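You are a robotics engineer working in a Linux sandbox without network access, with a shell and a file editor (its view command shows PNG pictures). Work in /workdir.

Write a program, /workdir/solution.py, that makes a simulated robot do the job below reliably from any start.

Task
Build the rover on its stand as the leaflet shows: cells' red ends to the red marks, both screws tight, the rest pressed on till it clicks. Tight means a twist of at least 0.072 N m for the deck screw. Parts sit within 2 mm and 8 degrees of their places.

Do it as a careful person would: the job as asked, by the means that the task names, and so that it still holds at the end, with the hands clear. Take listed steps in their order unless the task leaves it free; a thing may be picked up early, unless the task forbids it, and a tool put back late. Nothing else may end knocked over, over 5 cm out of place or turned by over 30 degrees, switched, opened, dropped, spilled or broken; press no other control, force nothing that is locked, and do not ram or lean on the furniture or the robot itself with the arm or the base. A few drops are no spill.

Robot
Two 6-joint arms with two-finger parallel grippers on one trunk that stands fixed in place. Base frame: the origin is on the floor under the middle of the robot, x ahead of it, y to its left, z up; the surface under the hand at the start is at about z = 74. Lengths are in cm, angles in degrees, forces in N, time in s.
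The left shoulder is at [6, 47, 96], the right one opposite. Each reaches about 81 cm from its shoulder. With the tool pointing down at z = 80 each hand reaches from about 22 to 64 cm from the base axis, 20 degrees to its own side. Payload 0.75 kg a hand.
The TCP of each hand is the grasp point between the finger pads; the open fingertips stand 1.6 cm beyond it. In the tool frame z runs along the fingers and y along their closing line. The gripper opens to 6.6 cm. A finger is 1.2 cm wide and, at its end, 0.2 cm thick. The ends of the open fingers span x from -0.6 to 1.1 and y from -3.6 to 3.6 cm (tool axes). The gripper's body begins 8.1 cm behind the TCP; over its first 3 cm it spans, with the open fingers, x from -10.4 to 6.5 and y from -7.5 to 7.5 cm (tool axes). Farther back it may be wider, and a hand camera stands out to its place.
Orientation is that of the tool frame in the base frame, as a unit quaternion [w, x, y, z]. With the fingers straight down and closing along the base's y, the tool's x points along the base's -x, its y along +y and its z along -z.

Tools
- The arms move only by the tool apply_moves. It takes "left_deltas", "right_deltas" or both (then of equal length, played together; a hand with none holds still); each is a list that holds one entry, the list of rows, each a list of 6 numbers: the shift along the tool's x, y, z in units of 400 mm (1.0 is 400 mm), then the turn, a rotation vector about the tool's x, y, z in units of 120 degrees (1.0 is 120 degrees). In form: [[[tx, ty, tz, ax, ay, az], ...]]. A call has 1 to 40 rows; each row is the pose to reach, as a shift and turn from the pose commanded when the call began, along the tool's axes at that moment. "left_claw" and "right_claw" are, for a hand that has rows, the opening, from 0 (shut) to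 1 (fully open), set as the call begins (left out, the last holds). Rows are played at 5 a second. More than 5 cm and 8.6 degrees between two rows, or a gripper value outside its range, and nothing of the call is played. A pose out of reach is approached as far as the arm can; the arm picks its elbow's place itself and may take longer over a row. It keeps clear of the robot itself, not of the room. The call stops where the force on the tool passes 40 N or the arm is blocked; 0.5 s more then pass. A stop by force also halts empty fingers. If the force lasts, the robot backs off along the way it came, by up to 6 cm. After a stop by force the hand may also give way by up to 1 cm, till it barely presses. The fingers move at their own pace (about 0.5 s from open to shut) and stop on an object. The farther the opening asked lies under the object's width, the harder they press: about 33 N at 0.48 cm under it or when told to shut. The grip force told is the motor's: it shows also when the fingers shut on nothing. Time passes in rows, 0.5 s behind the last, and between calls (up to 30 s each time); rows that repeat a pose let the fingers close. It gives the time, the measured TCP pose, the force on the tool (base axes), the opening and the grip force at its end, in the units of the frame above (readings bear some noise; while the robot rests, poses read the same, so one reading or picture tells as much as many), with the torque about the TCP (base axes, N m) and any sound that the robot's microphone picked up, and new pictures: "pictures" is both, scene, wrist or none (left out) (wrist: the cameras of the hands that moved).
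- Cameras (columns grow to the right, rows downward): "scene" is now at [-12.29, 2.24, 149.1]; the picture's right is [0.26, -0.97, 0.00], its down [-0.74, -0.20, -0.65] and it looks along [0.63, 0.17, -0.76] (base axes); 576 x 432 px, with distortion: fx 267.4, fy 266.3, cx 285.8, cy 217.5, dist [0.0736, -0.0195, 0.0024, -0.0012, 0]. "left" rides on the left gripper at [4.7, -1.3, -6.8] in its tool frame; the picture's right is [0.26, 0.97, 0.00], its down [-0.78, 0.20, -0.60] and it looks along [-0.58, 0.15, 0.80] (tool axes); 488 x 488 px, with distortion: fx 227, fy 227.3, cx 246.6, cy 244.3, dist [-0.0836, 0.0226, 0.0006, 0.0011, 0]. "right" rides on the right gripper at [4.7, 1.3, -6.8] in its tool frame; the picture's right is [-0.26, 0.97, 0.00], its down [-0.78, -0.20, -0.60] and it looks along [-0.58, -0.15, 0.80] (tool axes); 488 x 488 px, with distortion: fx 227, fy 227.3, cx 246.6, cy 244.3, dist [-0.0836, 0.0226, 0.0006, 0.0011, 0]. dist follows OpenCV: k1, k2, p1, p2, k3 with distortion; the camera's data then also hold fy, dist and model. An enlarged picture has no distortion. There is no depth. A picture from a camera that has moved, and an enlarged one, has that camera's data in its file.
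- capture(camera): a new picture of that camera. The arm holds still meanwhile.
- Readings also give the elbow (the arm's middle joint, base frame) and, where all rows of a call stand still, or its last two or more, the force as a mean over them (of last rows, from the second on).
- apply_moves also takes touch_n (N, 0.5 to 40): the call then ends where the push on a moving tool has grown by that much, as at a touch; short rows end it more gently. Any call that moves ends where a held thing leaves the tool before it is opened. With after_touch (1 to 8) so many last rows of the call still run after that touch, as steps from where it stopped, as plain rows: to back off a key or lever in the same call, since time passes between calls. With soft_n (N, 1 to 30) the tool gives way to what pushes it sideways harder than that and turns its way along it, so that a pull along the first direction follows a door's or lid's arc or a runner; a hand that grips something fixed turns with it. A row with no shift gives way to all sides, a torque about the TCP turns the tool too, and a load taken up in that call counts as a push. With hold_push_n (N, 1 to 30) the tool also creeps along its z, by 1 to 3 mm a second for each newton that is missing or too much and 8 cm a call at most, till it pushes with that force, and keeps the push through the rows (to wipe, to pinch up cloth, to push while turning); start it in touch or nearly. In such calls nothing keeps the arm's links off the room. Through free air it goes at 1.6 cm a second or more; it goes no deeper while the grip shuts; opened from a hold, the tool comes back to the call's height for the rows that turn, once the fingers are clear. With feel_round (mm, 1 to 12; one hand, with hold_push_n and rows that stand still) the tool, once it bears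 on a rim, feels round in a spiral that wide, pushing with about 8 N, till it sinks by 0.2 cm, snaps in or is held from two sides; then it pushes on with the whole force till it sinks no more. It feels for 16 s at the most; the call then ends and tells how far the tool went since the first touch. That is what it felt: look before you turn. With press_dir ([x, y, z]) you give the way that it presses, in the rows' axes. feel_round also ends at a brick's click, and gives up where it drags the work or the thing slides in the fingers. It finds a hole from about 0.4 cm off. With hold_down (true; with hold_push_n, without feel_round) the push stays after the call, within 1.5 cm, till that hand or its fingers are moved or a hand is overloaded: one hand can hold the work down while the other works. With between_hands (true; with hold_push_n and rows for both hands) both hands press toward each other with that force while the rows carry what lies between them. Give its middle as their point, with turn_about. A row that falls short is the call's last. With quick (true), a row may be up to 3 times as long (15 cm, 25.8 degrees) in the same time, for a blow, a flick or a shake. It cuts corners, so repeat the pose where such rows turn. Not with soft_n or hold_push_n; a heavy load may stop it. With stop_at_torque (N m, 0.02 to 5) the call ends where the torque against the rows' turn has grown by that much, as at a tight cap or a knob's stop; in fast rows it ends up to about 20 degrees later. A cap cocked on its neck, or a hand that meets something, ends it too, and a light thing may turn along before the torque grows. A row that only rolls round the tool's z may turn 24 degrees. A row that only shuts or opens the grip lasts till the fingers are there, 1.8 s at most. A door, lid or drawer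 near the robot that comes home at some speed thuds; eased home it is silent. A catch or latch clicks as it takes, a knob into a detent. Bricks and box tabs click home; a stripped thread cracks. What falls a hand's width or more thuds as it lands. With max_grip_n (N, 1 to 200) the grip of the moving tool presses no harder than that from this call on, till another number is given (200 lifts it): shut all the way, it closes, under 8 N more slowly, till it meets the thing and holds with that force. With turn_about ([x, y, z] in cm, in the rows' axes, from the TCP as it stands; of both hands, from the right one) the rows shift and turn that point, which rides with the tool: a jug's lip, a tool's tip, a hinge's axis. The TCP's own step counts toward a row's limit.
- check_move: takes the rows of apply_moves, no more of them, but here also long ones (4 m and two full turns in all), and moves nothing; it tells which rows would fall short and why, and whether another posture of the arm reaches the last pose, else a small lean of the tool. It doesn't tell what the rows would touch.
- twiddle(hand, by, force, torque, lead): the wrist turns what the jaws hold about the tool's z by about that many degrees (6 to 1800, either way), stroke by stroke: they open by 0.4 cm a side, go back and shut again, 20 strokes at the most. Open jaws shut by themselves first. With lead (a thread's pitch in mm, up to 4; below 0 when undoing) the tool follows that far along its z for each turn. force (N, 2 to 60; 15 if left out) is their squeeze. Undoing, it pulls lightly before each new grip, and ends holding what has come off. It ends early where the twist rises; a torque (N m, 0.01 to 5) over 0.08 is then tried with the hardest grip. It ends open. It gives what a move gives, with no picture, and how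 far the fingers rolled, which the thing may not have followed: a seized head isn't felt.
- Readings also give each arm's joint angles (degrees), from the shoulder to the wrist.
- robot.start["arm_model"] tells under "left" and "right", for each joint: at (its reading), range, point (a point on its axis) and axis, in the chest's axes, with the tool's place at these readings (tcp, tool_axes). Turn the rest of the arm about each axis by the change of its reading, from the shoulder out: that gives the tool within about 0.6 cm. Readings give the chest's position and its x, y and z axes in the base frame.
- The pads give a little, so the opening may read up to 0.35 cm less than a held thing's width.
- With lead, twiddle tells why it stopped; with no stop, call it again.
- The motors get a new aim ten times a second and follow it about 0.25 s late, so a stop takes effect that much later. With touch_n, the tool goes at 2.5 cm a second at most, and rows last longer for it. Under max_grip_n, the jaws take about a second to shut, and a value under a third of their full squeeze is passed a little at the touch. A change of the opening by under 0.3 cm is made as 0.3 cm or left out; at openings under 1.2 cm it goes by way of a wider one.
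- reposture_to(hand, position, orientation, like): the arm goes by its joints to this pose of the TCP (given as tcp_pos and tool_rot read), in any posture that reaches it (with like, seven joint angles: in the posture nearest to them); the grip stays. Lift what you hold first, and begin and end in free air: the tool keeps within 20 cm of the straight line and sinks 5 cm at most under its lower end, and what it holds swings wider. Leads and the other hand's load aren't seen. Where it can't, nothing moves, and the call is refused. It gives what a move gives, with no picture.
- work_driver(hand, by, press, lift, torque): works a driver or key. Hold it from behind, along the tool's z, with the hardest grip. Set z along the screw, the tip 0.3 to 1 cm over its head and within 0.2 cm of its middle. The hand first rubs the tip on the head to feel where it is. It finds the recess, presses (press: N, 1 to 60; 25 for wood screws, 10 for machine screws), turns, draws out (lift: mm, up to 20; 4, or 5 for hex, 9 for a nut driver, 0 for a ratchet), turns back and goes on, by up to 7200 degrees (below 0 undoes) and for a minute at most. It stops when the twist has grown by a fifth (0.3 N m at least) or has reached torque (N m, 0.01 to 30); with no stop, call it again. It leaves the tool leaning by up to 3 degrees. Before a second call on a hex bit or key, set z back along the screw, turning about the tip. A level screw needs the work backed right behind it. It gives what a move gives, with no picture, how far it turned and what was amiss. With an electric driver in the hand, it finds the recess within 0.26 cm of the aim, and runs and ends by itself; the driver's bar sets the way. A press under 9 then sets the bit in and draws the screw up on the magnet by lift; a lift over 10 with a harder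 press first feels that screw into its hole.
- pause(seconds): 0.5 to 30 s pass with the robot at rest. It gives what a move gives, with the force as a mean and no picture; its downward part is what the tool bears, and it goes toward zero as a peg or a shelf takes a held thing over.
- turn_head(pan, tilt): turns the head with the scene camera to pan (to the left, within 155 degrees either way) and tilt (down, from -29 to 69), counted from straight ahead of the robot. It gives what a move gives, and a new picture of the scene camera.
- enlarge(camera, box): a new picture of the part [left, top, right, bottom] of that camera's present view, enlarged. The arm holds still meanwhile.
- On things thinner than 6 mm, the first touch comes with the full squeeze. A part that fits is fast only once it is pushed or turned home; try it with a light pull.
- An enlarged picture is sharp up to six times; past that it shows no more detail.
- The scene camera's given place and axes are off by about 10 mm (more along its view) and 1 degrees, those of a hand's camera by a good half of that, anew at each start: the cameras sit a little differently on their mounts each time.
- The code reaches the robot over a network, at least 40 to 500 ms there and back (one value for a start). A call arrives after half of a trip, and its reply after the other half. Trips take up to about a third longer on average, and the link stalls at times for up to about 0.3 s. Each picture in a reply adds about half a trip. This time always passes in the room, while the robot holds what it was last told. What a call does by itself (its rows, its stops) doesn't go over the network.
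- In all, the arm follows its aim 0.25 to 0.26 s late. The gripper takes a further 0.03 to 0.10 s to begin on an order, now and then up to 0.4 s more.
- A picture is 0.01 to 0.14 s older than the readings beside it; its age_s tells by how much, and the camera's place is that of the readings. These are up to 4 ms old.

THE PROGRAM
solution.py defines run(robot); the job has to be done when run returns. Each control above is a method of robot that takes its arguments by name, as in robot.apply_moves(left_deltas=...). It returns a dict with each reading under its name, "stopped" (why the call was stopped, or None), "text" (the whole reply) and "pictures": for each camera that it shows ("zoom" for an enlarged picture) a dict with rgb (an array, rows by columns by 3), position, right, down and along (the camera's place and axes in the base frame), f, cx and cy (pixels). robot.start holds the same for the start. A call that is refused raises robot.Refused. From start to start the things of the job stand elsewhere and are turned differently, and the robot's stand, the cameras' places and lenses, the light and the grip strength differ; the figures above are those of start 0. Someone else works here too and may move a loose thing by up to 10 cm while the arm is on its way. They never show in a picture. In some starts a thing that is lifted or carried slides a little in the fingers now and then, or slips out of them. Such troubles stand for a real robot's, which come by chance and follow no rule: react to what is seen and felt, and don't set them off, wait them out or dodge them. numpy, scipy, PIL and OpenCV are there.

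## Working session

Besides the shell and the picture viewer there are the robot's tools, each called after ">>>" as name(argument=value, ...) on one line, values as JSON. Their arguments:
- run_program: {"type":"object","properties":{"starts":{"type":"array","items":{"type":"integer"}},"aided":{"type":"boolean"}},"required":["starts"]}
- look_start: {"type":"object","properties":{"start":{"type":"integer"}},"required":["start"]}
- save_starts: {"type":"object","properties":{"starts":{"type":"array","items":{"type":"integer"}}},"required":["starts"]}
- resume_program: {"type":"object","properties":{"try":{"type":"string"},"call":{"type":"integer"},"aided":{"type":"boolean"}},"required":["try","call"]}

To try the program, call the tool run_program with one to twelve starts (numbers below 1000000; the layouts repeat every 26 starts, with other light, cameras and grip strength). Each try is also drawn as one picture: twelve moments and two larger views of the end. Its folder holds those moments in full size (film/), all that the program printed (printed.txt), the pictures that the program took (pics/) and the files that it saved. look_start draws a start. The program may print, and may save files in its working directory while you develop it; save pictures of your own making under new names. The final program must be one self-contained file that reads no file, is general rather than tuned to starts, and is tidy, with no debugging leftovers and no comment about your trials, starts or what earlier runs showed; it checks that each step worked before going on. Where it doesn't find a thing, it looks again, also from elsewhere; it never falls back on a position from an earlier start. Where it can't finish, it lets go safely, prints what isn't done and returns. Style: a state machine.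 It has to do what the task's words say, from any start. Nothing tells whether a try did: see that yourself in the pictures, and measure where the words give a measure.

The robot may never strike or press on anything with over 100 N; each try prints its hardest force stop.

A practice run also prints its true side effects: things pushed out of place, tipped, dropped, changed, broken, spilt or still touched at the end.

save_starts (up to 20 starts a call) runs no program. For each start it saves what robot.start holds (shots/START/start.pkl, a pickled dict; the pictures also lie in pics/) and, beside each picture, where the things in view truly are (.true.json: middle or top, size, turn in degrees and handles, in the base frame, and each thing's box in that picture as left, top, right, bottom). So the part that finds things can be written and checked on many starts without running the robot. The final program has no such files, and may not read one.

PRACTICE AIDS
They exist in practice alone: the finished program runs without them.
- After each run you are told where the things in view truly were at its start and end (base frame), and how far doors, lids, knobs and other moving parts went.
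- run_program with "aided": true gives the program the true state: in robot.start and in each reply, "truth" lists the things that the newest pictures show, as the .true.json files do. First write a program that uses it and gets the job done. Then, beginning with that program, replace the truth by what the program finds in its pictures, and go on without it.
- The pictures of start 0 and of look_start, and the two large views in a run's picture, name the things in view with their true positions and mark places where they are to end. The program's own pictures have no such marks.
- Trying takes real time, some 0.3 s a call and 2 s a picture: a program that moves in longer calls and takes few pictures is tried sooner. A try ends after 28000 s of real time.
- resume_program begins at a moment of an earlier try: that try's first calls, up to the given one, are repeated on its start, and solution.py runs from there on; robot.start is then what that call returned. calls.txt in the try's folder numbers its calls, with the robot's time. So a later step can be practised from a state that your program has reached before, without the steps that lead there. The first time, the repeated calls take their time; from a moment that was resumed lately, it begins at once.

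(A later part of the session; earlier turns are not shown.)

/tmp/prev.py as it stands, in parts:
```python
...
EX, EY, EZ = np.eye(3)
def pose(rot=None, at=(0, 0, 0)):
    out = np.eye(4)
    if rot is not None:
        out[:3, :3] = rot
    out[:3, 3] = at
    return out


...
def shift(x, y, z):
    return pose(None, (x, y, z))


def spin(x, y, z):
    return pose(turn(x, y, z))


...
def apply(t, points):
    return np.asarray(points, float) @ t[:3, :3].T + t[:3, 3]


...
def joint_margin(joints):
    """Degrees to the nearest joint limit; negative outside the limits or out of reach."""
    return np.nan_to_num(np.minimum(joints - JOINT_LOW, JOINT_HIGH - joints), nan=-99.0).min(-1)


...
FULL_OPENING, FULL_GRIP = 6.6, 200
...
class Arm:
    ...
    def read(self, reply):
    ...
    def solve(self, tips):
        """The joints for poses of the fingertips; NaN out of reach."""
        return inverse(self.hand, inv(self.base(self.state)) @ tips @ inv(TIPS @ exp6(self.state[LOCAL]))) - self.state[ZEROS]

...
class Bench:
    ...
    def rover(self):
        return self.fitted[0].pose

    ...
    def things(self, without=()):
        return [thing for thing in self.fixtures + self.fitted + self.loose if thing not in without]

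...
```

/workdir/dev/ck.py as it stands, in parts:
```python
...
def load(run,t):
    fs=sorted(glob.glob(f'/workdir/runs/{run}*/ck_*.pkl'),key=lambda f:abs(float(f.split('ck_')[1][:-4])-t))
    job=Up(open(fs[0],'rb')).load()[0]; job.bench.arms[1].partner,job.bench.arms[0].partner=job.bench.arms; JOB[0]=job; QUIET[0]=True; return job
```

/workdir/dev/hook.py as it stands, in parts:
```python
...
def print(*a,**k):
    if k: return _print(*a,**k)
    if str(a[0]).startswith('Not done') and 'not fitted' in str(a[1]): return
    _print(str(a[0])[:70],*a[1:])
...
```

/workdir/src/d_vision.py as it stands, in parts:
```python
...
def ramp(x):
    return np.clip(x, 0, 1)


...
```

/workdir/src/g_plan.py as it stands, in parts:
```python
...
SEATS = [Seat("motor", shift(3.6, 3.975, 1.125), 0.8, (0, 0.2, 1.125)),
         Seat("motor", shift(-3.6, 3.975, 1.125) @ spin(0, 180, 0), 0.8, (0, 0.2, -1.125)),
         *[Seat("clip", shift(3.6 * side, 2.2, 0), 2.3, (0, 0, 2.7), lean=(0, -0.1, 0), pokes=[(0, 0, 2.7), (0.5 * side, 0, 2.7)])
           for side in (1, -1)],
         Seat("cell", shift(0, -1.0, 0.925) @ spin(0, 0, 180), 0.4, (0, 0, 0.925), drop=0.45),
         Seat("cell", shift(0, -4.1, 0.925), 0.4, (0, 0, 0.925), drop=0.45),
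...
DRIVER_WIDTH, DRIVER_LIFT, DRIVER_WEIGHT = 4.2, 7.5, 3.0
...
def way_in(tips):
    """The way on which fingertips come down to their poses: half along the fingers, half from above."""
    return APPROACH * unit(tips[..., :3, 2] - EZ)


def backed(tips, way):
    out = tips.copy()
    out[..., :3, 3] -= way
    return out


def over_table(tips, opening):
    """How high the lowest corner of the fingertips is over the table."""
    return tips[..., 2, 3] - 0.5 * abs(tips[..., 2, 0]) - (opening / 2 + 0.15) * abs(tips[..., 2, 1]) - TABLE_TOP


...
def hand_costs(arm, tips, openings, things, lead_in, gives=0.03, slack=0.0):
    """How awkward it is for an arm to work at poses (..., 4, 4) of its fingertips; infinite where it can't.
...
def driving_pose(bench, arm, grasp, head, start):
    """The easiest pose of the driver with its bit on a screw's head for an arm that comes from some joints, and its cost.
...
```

View /workdir/v/a.png

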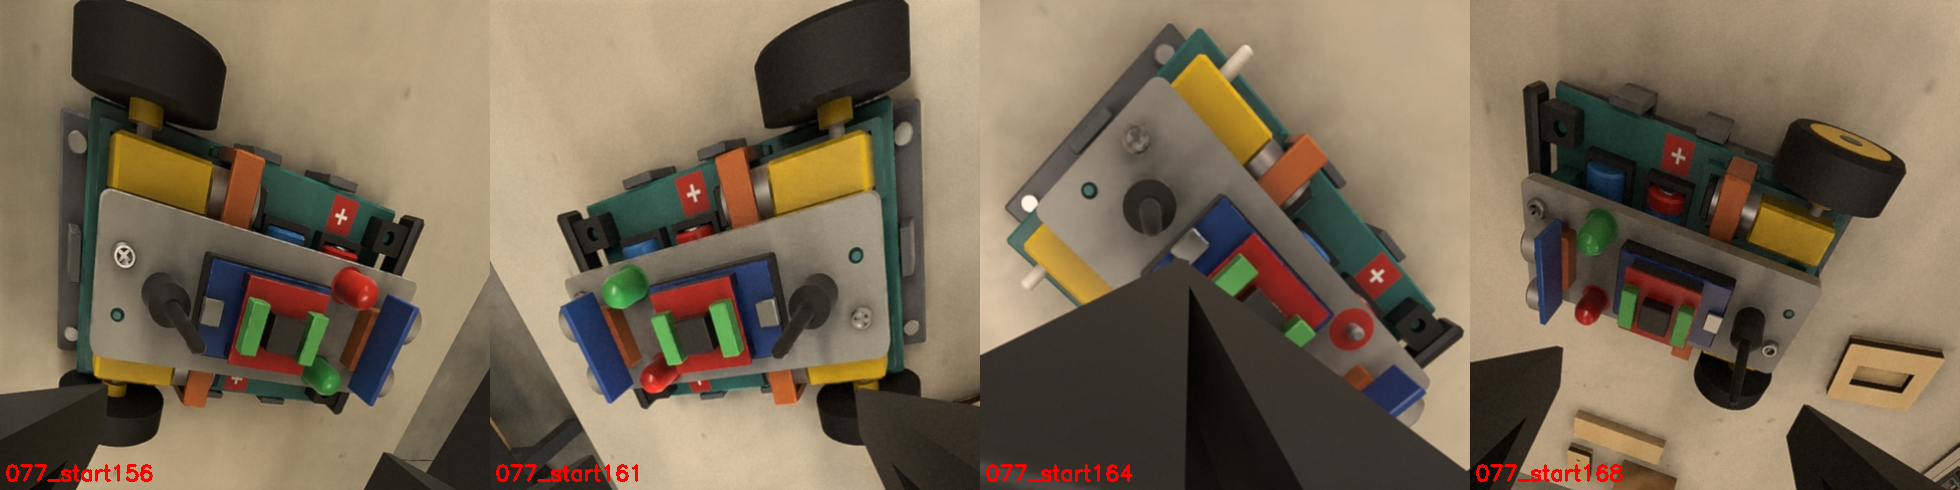

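View /workdir/runs/077_start164/film.png

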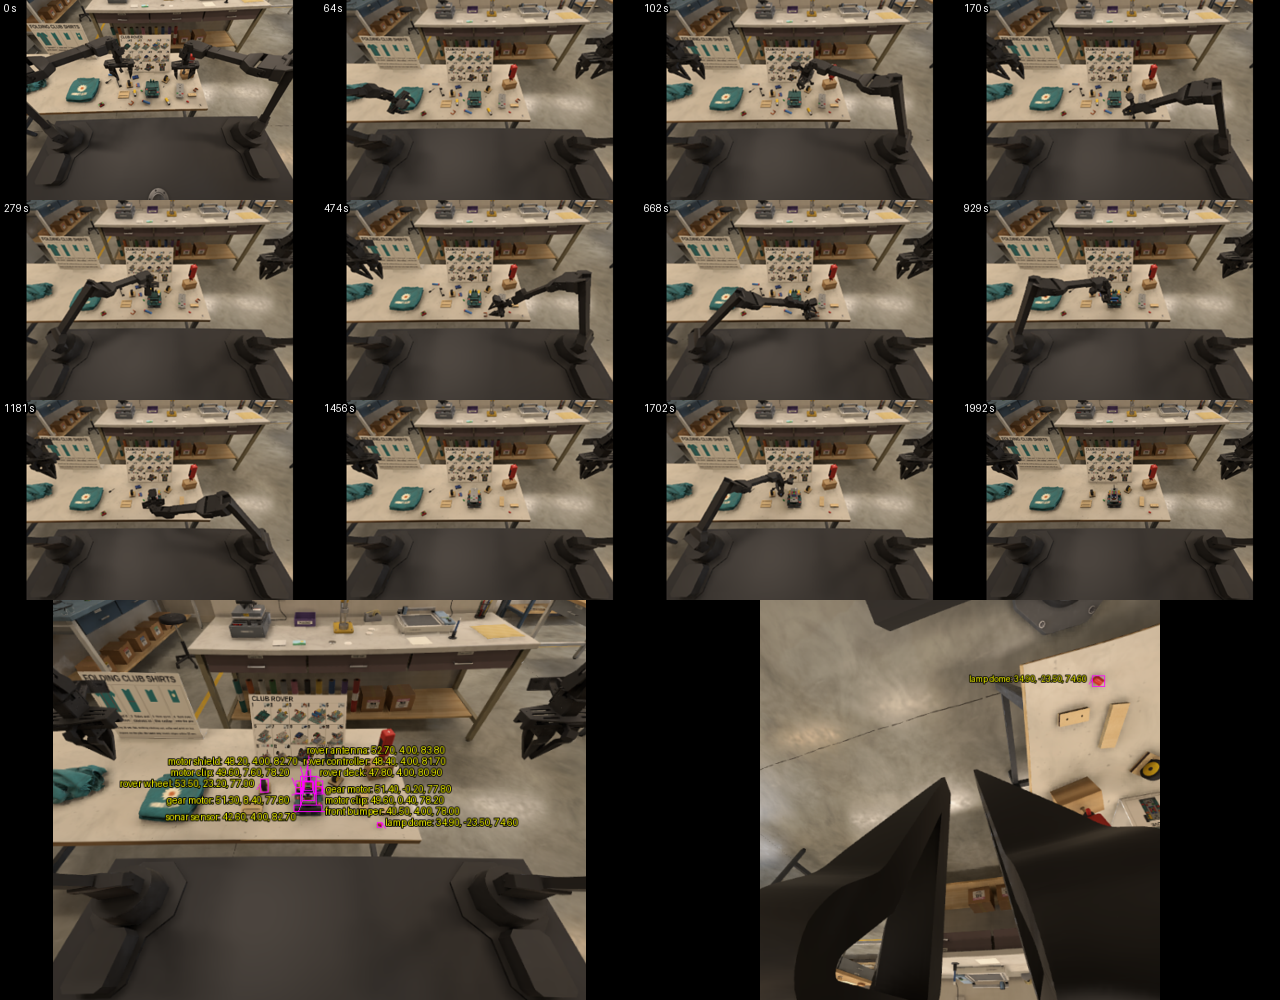

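```bash
cd /workdir; cat dev/ck.py; cat dev/mk.sh; ls runs/073_start138 | head -30; ls -d runs/*_start8 runs/*_start34 runs/*_start60 runs/*_start86 runs/*_start112 2>/dev/null; grep -n "def driving_pose" -A22 src/g_plan.py; grep -n "def hand_costs" -A28 src/g_plan.py; grep -n "def easiest" -A25 src/g_plan.py; grep -n "def shortfall" -A6 src/*.py
```

```text
# exec'd helper: load a checkpoint offline
import os,sys,glob
_cwd=os.getcwd(); os.makedirs('/tmp/w',exist_ok=True); os.chdir('/tmp/w')
exec(''.join(open(f).read() for f in sorted(glob.glob('/workdir/src/*.py')))+open('/workdir/dev/hook.py').read())
os.chdir(_cwd); print=_print
def load(run,t):
    fs=sorted(glob.glob(f'/workdir/runs/{run}*/ck_*.pkl'),key=lambda f:abs(float(f.split('ck_')[1][:-4])-t))
    job=Up(open(fs[0],'rb')).load()[0]; job.bench.arms[1].partner,job.bench.arms[0].partner=job.bench.arms; JOB[0]=job; QUIET[0]=True; return job
#!/bin/bash
# mk.sh [dev files...] -> solution.py
cd /workdir; cat src/*.py $(for f in "$@"; do echo dev/$f.py; done) > solution.py; python3 -c "import ast;ast.parse(open('solution.py').read())" && wc -l solution.py
calls.txt
ck_1098.7.pkl
ck_1140.3.pkl
ck_1186.6.pkl
ck_1449.5.pkl
ck_1484.8.pkl
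ck_1492.8.pkl
ck_1500.2.pkl
ck_1662.3.pkl
ck_1769.5.pkl
ck_177.4.pkl
ck_1784.8.pkl
ck_1884.8.pkl
ck_1888.4.pkl
ck_1904.0.pkl
ck_1907.4.pkl
ck_1950.2.pkl
ck_1960.8.pkl
ck_2306.2.pkl
ck_2463.2.pkl
ck_2466.5.pkl
ck_2513.5.pkl
ck_2524.2.pkl
ck_2539.7.pkl
ck_2549.9.pkl
ck_2593.2.pkl
ck_2605.3.pkl
ck_2646.1.pkl
ck_2654.8.pkl
ck_323.2.pkl
runs/008_start8
runs/010_start8
runs/048_start8
runs/049_start8
runs/050_start8
515:def driving_pose(bench, arm, grasp, head, start):
516-    """The easiest pose of the driver with its bit on a screw's head for an arm that comes from some joints, and its cost.
517-
518-    The wrist should not swing the driver about on the way, and the elbow should stay bent."""
519-    poses = np.array([shift(*head) @ spin(0, 0, yaw) for yaw in range(0, 360, 5)])
520-    joints = np.nan_to_num(arm.solve(poses @ grasp))
521-    penalties = (abs(joints - start)[:, 3:].max(1) / 70) ** 2 + 2 * ramp((65 - joints[:, 2]) / 30) ** 2
522-    cost, _, best = easiest([arm], poses @ grasp, DRIVER_WIDTH, penalties, bench.things([bench.driver]))
523-    return poses[best or 0], cost
524-
525-
526-def berths(bench, part):
527-    """Poses in which the driver can lie on the table, with its x down, and how poor each is; it should be away from a part."""
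528-    turns = np.array([spin(0, 0, yaw) @ spin(0, 90, 0) @ shift(0, 0, -15) for yaw in range(0, 360, 10)])
529-    poses = np.concatenate([shift(x, y, TABLE_TOP + DRIVER_WIDTH / 2) @ turns
530-                            for x in range(26, 56, 2) for y in range(-40, 41, 2)])
531-    along = np.arange(0, 21, 2)[:, None]
532-    axes = poses[:, :3, 3] + along[..., None] * poses[:, :3, 2]
533-    room = np.minimum(gaps(bench.things([bench.driver]), axes, np.where(along > 8, 2.5, 1)).min(0),
534-                      bench.inside(axes[5:]).min(0) + 2)
535-    costs = shortfall(room - 0.5, 2.5, 6) + 20 * ramp(1 - np.linalg.norm(axes - part.centre, axis=2).min(0) / 18)
536-    return poses[costs < np.inf], costs[costs < np.inf]
537-
141:def hand_costs(arm, tips, openings, things, lead_in, gives=0.03, slack=0.0):
142-    """How awkward it is for an arm to work at poses (..., 4, 4) of its fingertips; infinite where it can't.
143-
144-    The hand comes and goes on its usual way, and also on a lead-in, with the fingers closer by the slack."""
145-    shape, tips = tips.shape[:-2], tips.reshape(-1, 4, 4)
146-    openings, gives = (np.broadcast_to(values, shape).ravel() for values in (openings, gives))
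147-    if len(tips) > 5000:
148-        halves = zip(*(np.array_split(values, 2) for values in (tips, openings, gives)))
149-        return np.concatenate([hand_costs(arm, t, wide, things, lead_in, give, slack) for t, wide, give in halves]).reshape(shape)
150-    costs = np.full(len(tips), np.inf)
151-    lowest = over_table(tips, openings) + gives
152-    body = (tips[:, 2, :3] @ HAND_SPHERES[:, :3].T - HAND_SPHERES[:, 3]).min(1) + tips[:, 2, 3] - TABLE_TOP
153-    live = np.nonzero((lowest > 0) & (body > 0))[0]
154-    ways = [way_in(tips[live]), np.broadcast_to(lead_in, (len(live), 3))]
155-    joints = arm.solve(np.array([tips[live]] + [backed(tips[live], way) for way in ways]))
156-    margin = joint_margin(joints).min(0)
157-    found = (shortfall(margin, 12, 3) + shortfall(margin, 4, 8) + shortfall(lowest[live], 0.2, 1.5)
158-             + shortfall(body[live] - 0.4, 1.7, 4) + 0.6 * (1 + tips[live, 2, 2])
159-             + 4 * ramp((0.8 - tips[live, 2, :3] @ unit(arm.mount[:3, 3])) / 0.5) ** 2)
160-    if things:
161-        some = np.nonzero(found < np.inf)[0]
162-        room = np.inf
163-        for way, closer in zip(ways, (0, slack)):
164-            centres, radii = arm.spheres(joints[0, some], openings[live[some]] - closer, False)
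165-            for share in (0, 0.2, 0.5, 1):
166-                room = np.minimum(room, gaps(things, centres - way[some, None] * share, radii))
167-        found[some] += (shortfall(room[:, radii == 0].min(1) + gives[live[some]], 0.4, 5)
168-                        + shortfall(room[:, radii > 0].min(1) - 0.2, 1.9, 7))
169-    costs[live] = found
173:def easiest(arms, tips, openings, penalties, things, lead_in=-2.5 * EZ, more=lambda tips: 0):
174-    """Of many poses of the fingertips the least awkward one for any of some arms, as cost, arm and index.
175-
176-    Things and more costs are taken into account only for those that come into question."""
177-    best, (openings, penalties) = (np.inf, None, None), np.broadcast_arrays(openings, penalties, tips[:, 0, 0])[:2]
178-    for arm in arms:
179-        costs = hand_costs(arm, tips, openings, (), lead_in) + penalties
180-        for some in np.array_split(np.argsort(costs), len(costs) // 300 + 1):
181-            if costs[some[0]] >= best[0]:
182-                break
183-            found = hand_costs(arm, tips[some], openings[some], things, lead_in) + penalties[some] + more(tips[some])
184-            if found.min() < best[0]:
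185-                best = found.min(), arm, some[found.argmin()]
186-    return best
187-
188-
189-class Options:
190-    """For each arm and grasp, the cheapest of some variants of a pose of the fingertips.
191-
192-    Obstacles are taken into account only for those that come into question."""
193-
194-    def __init__(self, bench, tips, openings, penalties, gives, things, lead_in=-2.5 * EZ, slack=0.0):
195-        self.bench, self.tips, self.things, self.lead_in, self.slack = bench, np.float32(tips), things, lead_in, slack
196-        self.openings, self.penalties, self.gives = (np.broadcast_to(values, tips.shape[:2]) for values in (
197-            np.minimum(openings, FULL_OPENING), penalties, gives))
198-        self.all = np.array([hand_costs(arm, tips, self.openings, (), lead_in, gives) for arm in bench.arms]) + penalties
src/g_plan.py:137:def shortfall(room, wanted, weight):
src/g_plan.py-138-    return np.where(room < 0, np.inf, weight * ramp(1 - room / wanted) ** 2)
src/g_plan.py-139-
src/g_plan.py-140-
src/g_plan.py-141-def hand_costs(arm, tips, openings, things, lead_in, gives=0.03, slack=0.0):
src/g_plan.py-142-    """How awkward it is for an arm to work at poses (..., 4, 4) of its fingertips; infinite where it can't.
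src/g_plan.py-143-
```

```bash
cd /workdir; python3 - <<'EOF'
import glob,cv2,numpy as np,re
fs=sorted(glob.glob('/workdir/runs/077_start164/pics/*.png'),key=lambda f:int(re.findall(r'/(\d+)_[a-z]+\.',f)[-1]))
sel=[]
for f in fs:
    im=cv2.resize(cv2.imread(f),(190,190)).astype(int)
    b,g,r=im[...,0],im[...,1],im[...,2]
    red=((r>2.2*b)&(r>2.2*g)&(r>60)).mean()
    if red>0.05 and int(f.split('/')[-1].split('_')[0])>600: sel.append(f)
print([f.split('/')[-1] for f in sel])
i=fs.index(sel[0])
fs=fs[i-2:i+6]
cv2.imwrite('/workdir/v/b.png',np.vstack([np.hstack([cv2.putText(cv2.resize(cv2.imread(f),(440,440)),f.split('/')[-1][:4],(3,15),0,.5,(0,0,255),1) for f in fs[k:k+4]]) for k in (0,4)]))
EOF
```

```text
['689_zoom.png', '693_zoom.png', '694_zoom.png', '697_zoom.png', '698_zoom.png', '701_zoom.png', '702_zoom.png', '705_zoom.png', '706_zoom.png', '709_zoom.png', '710_zoom.png', '713_zoom.png', '714_zoom.png', '717_zoom.png', '718_zoom.png', '758_zoom.png', '759_zoom.png', '762_zoom.png', '763_zoom.png', '766_zoom.png', '767_zoom.png', '770_zoom.png', '771_zoom.png', '774_zoom.png', '775_zoom.png', '778_zoom.png', '779_zoom.png', '782_zoom.png', '783_zoom.png', '786_zoom.png', '787_zoom.png', '791_zoom.png', '793_zoom.png', '800_zoom.png', '802_zoom.png', '804_zoom.png', '807_zoom.png', '825_zoom.png', '826_zoom.png', '829_zoom.png', '830_zoom.png', '833_zoom.png', '834_zoom.png', '837_zoom.png', '838_zoom.png', '841_zoom.png', '842_zoom.png', '845_zoom.png', '846_zoom.png', '849_zoom.png', '850_zoom.png', '853_zoom.png', '854_zoom.png', '931_zoom.png', '932_zoom.png', '935_zoom.png', '936_zoom.png', '939_zoom.png', '940_zoom.png', '943_zoom.png', '944_zoom.png', '947_zoom.png', '948_zoom.png', '951_zoom.png', '952_zoom.png', '955_zoom.png', '956_zoom.png', '959_zoom.png',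 '960_zoom.png']
```

View /workdir/v/b.png

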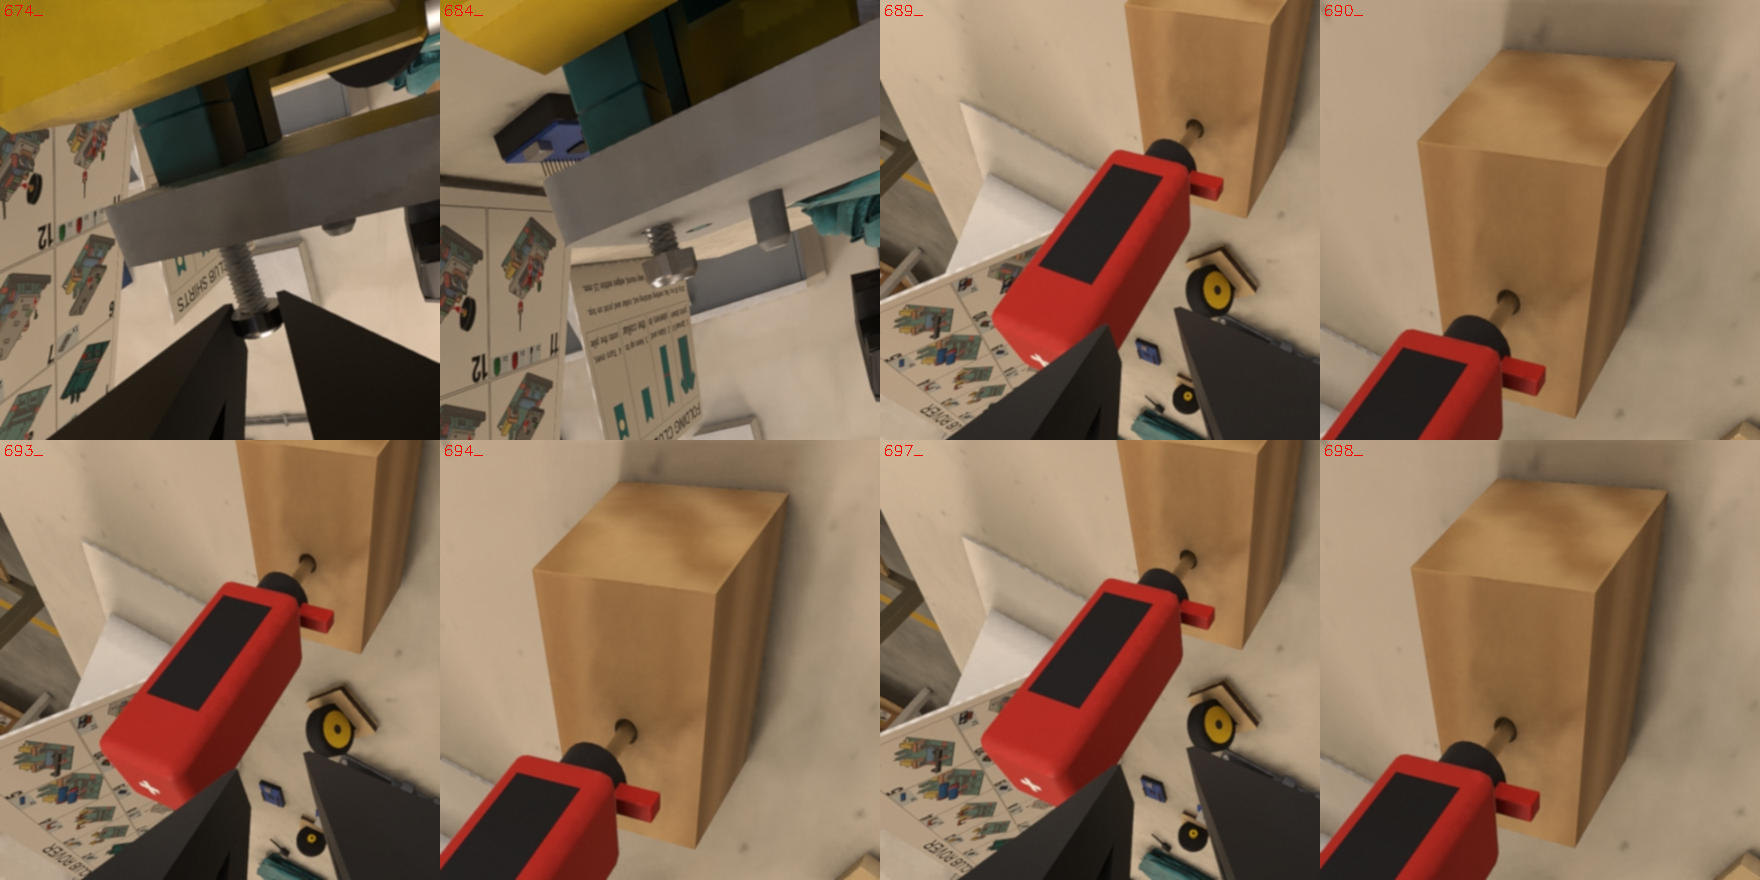

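```bash
cd /workdir; cat > /tmp/t1.py <<'EOF'
exec(open('/workdir/dev/ck.py').read())
np.set_printoptions(precision=2,suppress=True,linewidth=160)
job=load('073_start138',1186)
bench=job.bench
print([s.kind for s in job.todo][:3], bench.driver.pose, bench.rover[:3,3])
heads=[(bench.rover@s.pose)[:3,3] for s in SEATS if s.kind=='screw']
print(heads)
for t in bench.fixtures: print(t.kind,t.centre)
for arm, yaw, tilt, height, bite in itertools.product(bench.arms, range(0, 360, 90), range(20, 115, 10), (13.3, 15.3),(0.9, 1.5)):
    grasp = shift(0, 0, height) @ spin(0, 0, yaw) @ spin(0, 180 - tilt, 0) @ spin(0, 0, 180) @ shift(0, 0, bite)
    tips=(bench.driver.pose @ grasp)[None]
    c0=hand_costs(arm,tips, FULL_OPENING, (), -DRIVER_LIFT * EZ)[0]
    c1=hand_costs(arm,tips, FULL_OPENING, bench.things(), -DRIVER_LIFT * EZ)[0]
    if c0<np.inf:
        m=[driving_pose(bench, arm, grasp, h, arm.solve(bench.driver.pose @ grasp))[1] for h in heads]
        eye = apply(grasp, arm.mount[:3, 3])
        print(arm.hand,yaw,tilt,height,bite,round(c0,1),round(c1,1),np.array(m),round(8 * ramp((0.26 - abs(eye[:2]).max() / eye[2]) / 0.08),1))
EOF
python3 /tmp/t1.py
```

```text
['screw', 'screw', 'controller'] [[  0.27   0.96  -0.01  64.24]
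 [ -0.96   0.27   0.   -27.  ]
 [  0.     0.     1.    74.23]
 [  0.     0.     0.     1.  ]] [47.72  4.02 76.8 ]
[array([41.5 ,  5.77, 81.27]), array([54.43,  2.98, 81.27])]
platform [-7.36 -0.32 79.05]
turret [ 6.33 46.84 89.41]
turret [  6.66 -47.31  89.58]
stand [48.07  4.02 75.4 ]
leaflet [76.54  9.1  87.41]
holder [ 64.23 -27.    77.06]
driver [ 63.71 -27.13  85.2 ]
lump [ 42.09 -28.19  74.6 ]
lump [43.5  27.08 74.6 ]
lump [53.94 23.66 74.6 ]
lump [57.96 -7.77 74.6 ]
lump [49.09 60.03 76.5 ]
lump [ 45.73 -18.7   74.6 ]
```

```bash
cd /workdir; cat > /tmp/t2.py <<'EOF'
exec(open('/workdir/dev/ck.py').read())
np.set_printoptions(precision=1,suppress=True,linewidth=160)
job=load('073_start138',1186)
bench=job.bench
arm=bench.arms[1]
for yaw, tilt in itertools.product(range(0, 360, 90), range(10, 115, 10)):
    height,bite=13.3,1.5
    grasp = shift(0, 0, height) @ spin(0, 0, yaw) @ spin(0, 180 - tilt, 0) @ spin(0, 0, 180) @ shift(0, 0, bite)
    tips=(bench.driver.pose @ grasp)
    j=arm.solve(np.array([tips,backed(tips,way_in(tips)),shift(0,0,7.5)@tips]))
    print(yaw,tilt,tips[:3,2],j[0],joint_margin(j),over_table(tips,6.6).round(1))
EOF
python3 /tmp/t2.py; grep -n "def joint_margin" -B6 -A8 src/*.py; grep -n "def solve" -A32 src/e_arm.py; grep -n "def driver_solids" -A14 src/c_shapes.py
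```

```text
0 10 [ 0.1 -0.2 -1. ] [22.6  nan  nan  nan  nan  nan] [-99. -99. -99.] 11.9
0 20 [ 0.1 -0.3 -0.9] [25.7  nan  nan  nan  nan  nan] [-99. -99. -99.] 11.9
0 30 [ 0.1 -0.5 -0.9] [28.5  nan  nan  nan  nan  nan] [-99. -99. -99.] 12.0
0 40 [ 0.2 -0.6 -0.8] [31. nan nan nan nan nan] [-99. -99. -99.] 12.0
0 50 [ 0.2 -0.7 -0.6] [33.1  nan  nan  nan  nan  nan] [-99. -99. -99.] 12.2
0 60 [ 0.2 -0.8 -0.5] [34.8  nan  nan  nan  nan  nan] [-99. -99. -99.] 12.3
0 70 [ 0.3 -0.9 -0.3] [35.9  nan  nan  nan  nan  nan] [-99. -99. -99.] 12.5
0 80 [ 0.3 -0.9 -0.2] [36.6  nan  nan  nan  nan  nan] [-99. -99. -99.] 12.8
0 90 [ 0.3 -1.   0. ] [36.8  nan  nan  nan  nan  nan] [-99. -99. -99.] 13.0
0 100 [ 0.3 -0.9  0.2] [36.5  nan  nan  nan  nan  nan] [-99. -99. -99.] 13.3
0 110 [ 0.3 -0.9  0.3] [35.7  nan  nan  nan  nan  nan] [-99. -99. -99.] 13.6
90 10 [ 0.2  0.  -1. ] [  19.2   52.8   41.2   -0.2   75.1 -177.1] [-7.1 -7.1 -7.3] 12.0
90 20 [ 0.3  0.1 -0.9] [  19.4   43.3   61.    -1.    54.8 -176.3] [-6.3 -6.4 -6.7] 11.9
90 30 [ 0.5  0.1 -0.9] [  19.6   37.6   74.6   -2.6   36.9 -174.8] [-4.8 -5.  -5.6] 12.0
90 40 [ 0.6  0.2 -0.8] [  19.8   34.2   85.2   -6.8   19.8 -170.7] [-0.7 -1.6 -3.4] 12.1
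90 50 [ 0.7  0.2 -0.6] [  20.    32.9   93.4  -39.6    3.9 -137.9] [-5.1 -2.4  4. ] 12.2
90 60 [ 0.8  0.2 -0.5] [  20.2   33.5   99.4 -163.1   12.3  -14.4] [ 1.9  1.1 -5.8] 12.3
90 70 [ 0.9  0.3 -0.3] [  20.3   36.   103.1 -171.    28.3   -6.5] [-6.  -5.1 -1.6] 12.5
90 80 [ 0.9  0.3 -0.2] [  20.3   40.   104.5 -173.3   43.7   -4.2] [-8.3 -7.8 -6.8] 12.8
90 90 [1.  0.3 0. ] [  20.3   45.3  103.6 -174.3   57.9   -3.2] [-9.3 -9.  -8.7] 13.0
90 100 [0.9 0.3 0.2] [  20.3   51.3  100.3 -175.    70.6   -2.7] [-10.   -9.7  -9.7] 13.3
90 110 [0.9 0.3 0.3] [  20.2   57.7   94.7 -175.5   81.5   -2.5] [-10.5 -10.2 -10.4] 13.6
180 10 [-0.   0.2 -1. ] [15.5  nan  nan  nan  nan  nan] [-99. -99. -99.] 11.9
180 20 [-0.1  0.3 -0.9] [12.3  nan  nan  nan  nan  nan] [-99. -99. -99.] 11.9
180 30 [-0.1  0.5 -0.9] [9.4 nan nan nan nan nan] [-99. -99. -99.] 12.0
180 40 [-0.2  0.6 -0.8] [6.7 nan nan nan nan nan] [-99. -99. -99.] 12.0
180 50 [-0.2  0.7 -0.6] [4.5 nan nan nan nan nan] [-99. -99. -99.] 12.2
180 60 [-0.2  0.8 -0.5] [2.8 nan nan nan nan nan] [-99. -99. -99.] 12.3
180 70 [-0.3  0.9 -0.3] [1.5 nan nan nan nan nan] [-99. -99. -99.] 12.5
180 80 [-0.3  0.9 -0.2] [0.7 nan nan nan nan nan] [-99. -99. -99.] 12.8
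180 90 [-0.3  1.  -0. ] [0.5 nan nan nan nan nan] [-99. -99. -99.] 13.0
180 100 [-0.3  0.9  0.2] [0.8 nan nan nan nan nan] [-99. -99. -99.] 13.3
180 110 [-0.3  0.9  0.3] [1.6 nan nan nan nan nan] [-99. -99. -99.] 13.6
270 10 [-0.2 -0.  -1. ] [18.9  nan  nan  nan  nan  nan] [-99. -99. -99.] 12.0
270 20 [-0.3 -0.1 -0.9] [18.7  nan  nan  nan  nan  nan] [-99. -99. -99.] 11.9
270 30 [-0.5 -0.1 -0.9] [18.6  nan  nan  nan  nan  nan] [-99. -99. -99.] 12.0
270 40 [-0.6 -0.2 -0.8] [18.5  nan  nan  nan  nan  nan] [-99. -99. -99.] 12.0
270 50 [-0.7 -0.2 -0.6] [18.4  nan  nan  nan  nan  nan] [-99. -99. -99.] 12.2
270 60 [-0.8 -0.2 -0.5] [18.3  nan  nan  nan  nan  nan] [-99. -99. -99.] 12.3
270 70 [-0.9 -0.3 -0.3] [18.3  nan  nan  nan  nan  nan] [-99. -99. -99.] 12.5
270 80 [-0.9 -0.3 -0.2] [18.2  nan  nan  nan  nan  nan] [-99. -99. -99.] 12.8
270 90 [-1.  -0.3 -0. ] [18.2  nan  nan  nan  nan  nan] [-99. -99. -99.] 13.0
270 100 [-0.9 -0.3  0.2] [18.2  nan  nan  nan  nan  nan] [-99. -99. -99.] 13.3
270 110 [-0.9 -0.3  0.3] [18.2  nan  nan  nan  nan  nan] [-99. -99. -99.] 13.6
src/a_core.py-144-    m = np.swapaxes(fore, -1, -2) @ rot
src/a_core.py-145-    q = [waist, lean - kink, bend + kink, np.arctan2(m[..., 1, 2], m[..., 0, 2]),
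src/a_core.py-146-         np.arccos(np.clip(m[..., 2, 2], -1, 1)), np.arctan2(m[..., 2, 1], -m[..., 2, 0])]
src/a_core.py-147-    return np.degrees(np.stack(q, -1)) * MIRROR[hand]
src/a_core.py-148-
src/a_core.py-149-
src/a_core.py:150:def joint_margin(joints):
src/a_core.py-151-    """Degrees to the nearest joint limit; negative outside the limits or out of reach."""
src/a_core.py-152-    return np.nan_to_num(np.minimum(joints - JOINT_LOW, JOINT_HIGH - joints), nan=-99.0).min(-1)
src/a_core.py-153-
src/a_core.py-154-
src/a_core.py-155-def joint_torques(hand, joints, point, force):
src/a_core.py-156-    """The torques (N m) with which the joints give a force (N) at a point of the tool's frame."""
src/a_core.py-157-    elbow, wrist, fore, tool = links(hand, joints)
src/a_core.py-158-    waist = np.radians(joints[..., 0] * MIRROR[hand][0])
131:    def solve(self, tips):
132-        """The joints for poses of the fingertips; NaN out of reach."""
133-        return inverse(self.hand, inv(self.base(self.state)) @ tips @ inv(TIPS @ exp6(self.state[LOCAL]))) - self.state[ZEROS]
134-
135-    def lens(self, state):
136-        return self.mount @ exp6(state[MOUNT])
137-
138-    def eye(self, state=None):
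139-        state = self.state if state is None else state
140-        return self.tips(None, state) @ self.lens(state)
141-
142-    def held(self, state=None):
143-        """The pose of the load in the frame of the fingertips."""
144-        return nudged(self.seat, np.zeros(3), (self.state if state is None else state)[GRIP])
145-
146-    def spread(self, predict, point):
147-        slopes = rates(predict, self.state, point)
148-        return slopes @ self.doubt @ slopes.T
149-
150-    def learn(self, predict, seen, information, point, floor=(0.01, 0.1)):
151-        """Takes in that a pose, which depends on the state, was seen."""
152-        slopes = rates(predict, self.state, point)
153-        noise = np.linalg.inv(information + 1e-4 * np.eye(6)) + np.diag(np.repeat(floor, 3) ** 2)
154-        gain = np.linalg.solve(slopes @ self.doubt @ slopes.T + noise, slopes @ self.doubt).T
155-        self.state = self.state + gain @ step_to(predict(self.state), seen, point)
156-        self.doubt = self.doubt - gain @ slopes @ self.doubt
157-
158-    def touches(self, predict, point, way, short):
159-        """Takes in that a point of a pose has met something, though it seemed to be short of it along a way."""
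160-        seen = predict(self.state)
161-        information = np.zeros((6, 6))
162-        information[:3, :3] = np.outer(way, way) / 0.04 ** 2
163-        self.learn(predict, shift(*way * short) @ seen, information, point)
```

```bash
cd /workdir; cat > /tmp/t3.py <<'EOF'
exec(open('/workdir/dev/ck.py').read())
import re,time
np.set_printoptions(precision=1,suppress=True,linewidth=160)
runs={}
for d in sorted(glob.glob('/workdir/runs/0[67]*_start*')):
    if len(glob.glob(d+'/ck_*.pkl'))>8: runs[int(d.split('start')[1])%26]=d.split('/')[-1]
part=int(sys.argv[1])
for L,run in sorted(runs.items())[part::2]:
    try:
        job=load(run,900)
    except Exception as e:
        print(L,run,'load',e); continue
    bench=job.bench
    heads=[(bench.rover@s.pose)[:3,3] for s in SEATS if s.kind=='screw']
    out=[]
    things=bench.things()
    for skew in (0,-10,10,-15,15):
        best=(np.inf,)
        for arm, yaw, tilt, height, bite in itertools.product(bench.arms, range(0, 360, 90), range(40, 95, 10), (13.3,),(1.5,)):
            grasp = shift(0, 0, height) @ spin(0, 0, yaw) @ spin(0, 180 - tilt, 0) @ spin(0, 0, 180) @ shift(0, 0, bite)
            driver=bench.driver.pose@spin(0,0,skew)
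            eye = apply(grasp, arm.mount[:3, 3])
            c=hand_costs(arm,(driver@grasp)[None], FULL_OPENING, things, -DRIVER_LIFT * EZ)[0]+8 * ramp((0.26 - abs(eye[:2]).max() / eye[2]) / 0.08)
            for h in heads:
                if c<best[0]:
                    driver,m=driving_pose(bench, arm, grasp, h, arm.solve(driver @ grasp)); c+=m
            if c<best[0]: best=(round(float(c),1),yaw,tilt)
        out.append(best)
    print(L,run,bench.driver.pose[:2,3],out,flush=True)
EOF
(timeout 100 python3 /tmp/t3.py 0 > /tmp/o0 2>&1 & timeout 100 python3 /tmp/t3.py 1 > /tmp/o1 2>&1; wait); sort -n /tmp/o0 /tmp/o1; sed -n '/^def driver_solids/,/^$/p' src/*.py; grep -n '"driver"' src/c_shapes.py
```

```text
0 072_start130 [ 42.4 -20.9] [(2.7, 90, 70), (3.2, 90, 70), (3.5, 90, 70), (3.3, 180, 70), (3.2, 180, 70)]
1 069_start105 [ 50.9 -40.3] [(3.2, 180, 70), (2.8, 90, 70), (3.0, 0, 70), (2.9, 180, 70), (2.7, 180, 70)]
2 072_start132 [ 53.1 -28. ] [(2.8, 90, 70), (3.3, 90, 70), (3.7, 180, 70), (3.3, 180, 70), (3.3, 180, 70)]
3 072_start133 [ 62.7 -38.9] [(2.3, 90, 70), (3.0, 90, 70), (3.0, 90, 70), (3.1, 180, 70), (2.9, 180, 70)]
4 068_start82 [ 48.7 -18.1] [(4.6, 90, 70), (5.1, 90, 70), (5.4, 180, 70), (5.0, 180, 70), (5.0, 180, 70)]
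5 073_start135 [ 57.3 -50.7] [(2.8, 90, 70), (3.5, 90, 70), (3.4, 90, 70), (3.4, 0, 70), (3.6, 0, 70)]
6 073_start136 [ 47.6 -25.5] [(2.2, 90, 70), (2.8, 90, 70), (2.9, 90, 70), (3.0, 180, 70), (2.7, 180, 70)]
7 073_start137 [ 44.6 -24.8] [(2.5, 90, 70), (2.8, 270, 70), (3.1, 90, 70), (2.7, 270, 70), (3.1, 180, 70)]
8 073_start138 [ 64.2 -27. ] [(inf,), (3.0, 90, 70), (5.1, 90, 70), (3.3, 90, 70), (3.4, 90, 70)]
9 074_start139 [ 47.  -27.7] [(2.6, 90, 70), (3.1, 90, 70), (3.4, 180, 70), (3.1, 180, 70), (3.1, 180, 70)]
10 074_start140 [ 47.5 -24.8] [(2.5, 90, 70), (3.1, 90, 70), (3.3, 90, 70), (3.2, 180, 70), (3.0, 180, 70)]
11 074_start141 [ 50.5 -30.5] [(2.6, 90, 70), (3.1, 90, 70), (3.5, 180, 70), (3.2, 180, 70), (3.1, 180, 70)]
12 068_start90 [ 49.8 -29.8] [(2.5, 90, 70), (3.0, 90, 70), (3.4, 90, 70), (3.1, 180, 70), (3.0, 180, 70)]
13 074_start143 [ 52.9 -31.2] [(2.4, 90, 70), (3.0, 90, 70), (3.4, 180, 70), (3.1, 180, 70), (3.1, 180, 70)]
14 069_start118 [ 49.8 -30.9] [(2.6, 90, 70), (3.2, 90, 70), (3.3, 90, 70), (3.3, 180, 70), (3.2, 180, 70)]
16 072_start146 [ 47.7 -19.5] [(2.7, 90, 70), (3.3, 90, 70), (3.5, 90, 70), (3.4, 180, 70), (3.3, 180, 70)]
17 067_start95 [ 55.1 -17.1] [(4.9, 90, 70), (5.3, 90, 70), (6.0, 180, 70), (5.3, 180, 70), (5.9, 180, 70)]
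18 068_start96 [ 57.3 -14.2] [(5.6, 90, 70), (6.1, 180, 80), (6.4, 90, 70), (6.0, 180, 80), (6.7, 90, 80)]
20 066_start72 [ 54.2 -42.2] [(2.1, 90, 70), (2.7, 90, 70), (2.7, 90, 70), (2.8, 180, 70), (2.5, 180, 70)]
21 066_start73 [ 62.2 -31.5] [(2.7, 90, 70), (3.1, 90, 70), (3.6, 90, 70), (3.2, 180, 70), (5.1, 180, 70)]
22 067_start74 [ 48.5 -46.2] [(3.1, 0, 70), (2.9, 180, 70), (2.8, 90, 70), (2.6, 0, 70), (2.8, 0, 70)]
23 060_start23 [ 49.6 -28.4] [(2.5, 90, 70), (3.1, 90, 70), (3.1, 90, 70), (3.2, 180, 70), (3.0, 180, 70)]
24 068_start128 [ 63.6 -36.1] [(10.2, 90, 70), (3.1, 90, 70), (12.0, 0, 60), (3.2, 180, 70), (3.9, 0, 70)]
25 061_start25 [ 49.4 -31.9] [(2.8, 90, 70), (3.2, 90, 70), (3.6, 0, 70), (3.2, 180, 70), (3.3, 180, 70)]
164:          "wheel": wheel_solids(), "bit": bit_solids(), "handle": handle_solids(), "driver": bit_solids() + handle_solids(),
169:SOLIDS["driver in holder"] = SOLIDS["holder"] + moved(IN_HOLDER, SOLIDS["driver"])
194:RESTS["holder"], RESTS["driver"], PROPPED["driver"] = [np.eye(4)], [IN_HOLDER], [IN_HOLDER]
```

```bash
cd /workdir; grep -n "def handle_solids" -A8 src/c_shapes.py; grep -n "def see_part" -A32 src/f_bench.py; grep -n "JOINT_LOW" src/a_core.py | head -2; grep -n "def way_in" -A8 src/*.py; grep -n "    def slide" -A32 src/e_arm.py; grep -n "    def relax" -A14 src/e_arm.py
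```

```text
115:def handle_solids():
116-    body = solid([(x, y, 16.59 + side * (4.745 + 0.617 * np.cos(a))) for a in (0.05, 0.5, 1.0, 1.57) for side in (1, -1)
117-                  for x, y in rounded(*[1.477 + 0.617 * np.sin(a)] * 2, 0.617 * np.sin(a))], "red", 60)
118-    return (rod(0.335, (4.0, 8.64), "shiny", sides=16) + lathe([(0.69, 8.64), (1.44, 9.45), (1.44, 11.23)], "black")
119-            + body + mirrored(box((2.0, 2.104), (-1.294, 1.294), (12.62, 19.0), "black"), 0)
120-            + box((-0.43, 0.43), (-3.08, 0), (9.84, 10.73), "red", 0.1)
121-            + box((-0.43, 0.43), (0, 2.08), (9.84, 10.73), "green", 0.1))
122-
123-
419:    def see_part(self, arm, part, reach, least_share=0.25):
420-        """Finds a loose part anew within a reach of where it was; a wide reach allows for any turn. True if it is there."""
421-        eye, shape, kind = arm.eye(), part.shape, part.kind
422-        view = arm.camera.look(eye, part.points, reach + 0.4)
423-        propped = kind in PROPPED or (kind == "cell" and gaps(self.lumps(), part.points).min() < 0.2)
424-        guesses, toppled, slope = [part.pose], [], 10 if part.perched else 6 if propped else 1.5
425-        if reach > 1 and not part.perched:
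426-            for t in yawed(kind, RESTS[kind], part.centre, 10 if shape.radius > 4 else 15):
427-                (guesses if angle_between(t[2, :3], laid(kind, part.pose)[2, :3]) < 5 else toppled).append(t)
428-        others, spread = arm.hiding() + drawn(self.things([part])), (reach, reach, 0.3 + 0.4 * part.perched, slope, slope, 10)
429-        fit, rival = (some and locate(view, shape, some, reach, spread, others, 6) for some in (guesses, toppled))
430-        fit = rival if rival and (not fit or rival.score > fit.score + 0.05) else fit
431-        if not fit or fit.score < (0.55 if kind == "screw" else 0.48) or fit.share < least_share or (
432-                part.perched and explained(view, shape, fit.pose, others)):
433-            return False
434-        first = fit.pose
435-        if kind == "cell":  # its blue body looks the same end for end
436-            rival = locate(view, shape, [first @ shift(-CELL_CAP, 0, 0) @ spin(0, 0, 180)], 0.4, spread, others, 2, True)
437-            fit = rival if rival and rival.score + 0.5 * rival.share > fit.score + 0.5 * fit.share + 0.08 else fit
438-        mirror = fit.pose @ spin(0, 180, 0)
439-        if kind == "motor" and abs(mirror[2, 2]) > 0.7 and shaft_sign(view, mirror) > shaft_sign(view, fit.pose) + 1:
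440-            fit.pose = mirror
441-        if reach <= 1 and fit.pose is not first:
442-            part.pose, part.inspected = fit.pose, False
443-            return False
444-        seen, rest = inv(eye) @ fit.pose, laid(kind, fit.pose)
445-        part.perched &= path_lengths(np.array([rest, fit.pose]), 0.4, 8)[0] > 1
446-        if part.perched or propped:
447-            part.pose = untwisted(kind, fit.pose, part.pose)
448-        else:
449-            doubt = np.diag(np.square([30, 30, 1.0 if kind == "screw" else 0.08, 1.5, 1.5, 90]))
450-            doubt += np.linalg.inv(fit.information + 1e-4 * np.eye(6))
451-            arm.learn(lambda state: eye @ inv(arm.eye(state)) @ rest, fit.pose, np.linalg.inv(doubt), shape.centre)
101:JOINT_LOW = np.array([-170.0, -100, 16, -165, 9, -170])
152:    return np.nan_to_num(np.minimum(joints - JOINT_LOW, JOINT_HIGH - joints), nan=-99.0).min(-1)
src/g_plan.py:121:def way_in(tips):
src/g_plan.py-122-    """The way on which fingertips come down to their poses: half along the fingers, half from above."""
src/g_plan.py-123-    return APPROACH * unit(tips[..., :3, 2] - EZ)
src/g_plan.py-124-
src/g_plan.py-125-
src/g_plan.py-126-def backed(tips, way):
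src/g_plan.py-127-    out = tips.copy()
src/g_plan.py-128-    out[..., :3, 3] -= way
src/g_plan.py-129-    return out
266:    def slide(self, goal, pace=SLOW, **options):
267-        self.follow([self.line(goal)], pace, **options)
268-
269-    def settle(self, goal, within=(0.06, 0.5)):
270-        """Brings the fingertips to a pose close by, until the motors read it."""
271-        for _ in range(4):
272-            if path_lengths(np.array([self.tips(), goal]), *within)[0] < 1:
273-                return
274-            self.slide(goal)
275-        if norm((self.tips() - goal)[:3, 3]) > 0.6:
276-            self.in_step = False
277-            raise Trouble(f"something blocks the {self.hand} arm")
278-
279-    def push(self, goal, first, last, point, rows=4):
280-        """With the fingertips held up near a pose, changes the force that a point of their frame gives."""
281-        joints = self.solve(goal)
282-        yields = self.yielding(joints, np.linspace(first, last, rows + 1)[[*range(1, rows + 1), -1]], point)
283-        self.play(forward(self.hand, self.aims(joints, np.tanh(yields / 0.2)) + yields))
284-
285-    def bear_down(self, goal, force):
286-        """Presses the fingertips down near a pose, and leaves it to the joints' friction to keep part of that up."""
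287-        self.push(goal, 0 * EZ, -force * EZ, np.zeros(3))
288-        joints = self.solve(goal)
289-        self.play(forward(self.hand, self.aims(joints, np.zeros(6)) + self.yielding(joints, -force * EZ))[None])
290-
291-    def stir(self, middle, point, across, twist, force):
292-        """Moves a point of the fingertips' frame once round an ellipse and twists to and fro, while it gives a force."""
293-        angles = np.linspace(0, 2 * np.pi, 17)
294-        steps = np.c_[np.c_[np.cos(angles), np.sin(angles)] @ across, np.outer(np.sin(2 * angles), twist)]
295-        path = self.solve(np.array([nudged(middle, apply(middle, point), step) for step in steps]))
296-        self.follow([np.vstack([self.joints, path])], STIRRING, free=False, yields=self.yielding(self.joints, force, point))
297-
298-    def idle_aim(self):
301:    def relax(self):
302-        """Takes back any push."""
303-        self.play(np.array([self.idle_aim()] * 2))
304-
305-    def set_opening(self, opening, **options):
306-        self.play(np.array([self.aim] * 4), opening, **options)
307-
308-    def grip(self, firmly):
309-        """Shuts the fingers softly, so that nothing is flicked away, and then harder: on thin things, from a little way off."""
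310-        self.set_opening(0, max_grip_n=6)
311-        self.set_opening(0, max_grip_n=FULL_GRIP if firmly else 11)
312-        if firmly and self.squeeze < 15:
313-            self.set_opening(self.opening + 0.35)
314-            self.set_opening(0)
315-
```

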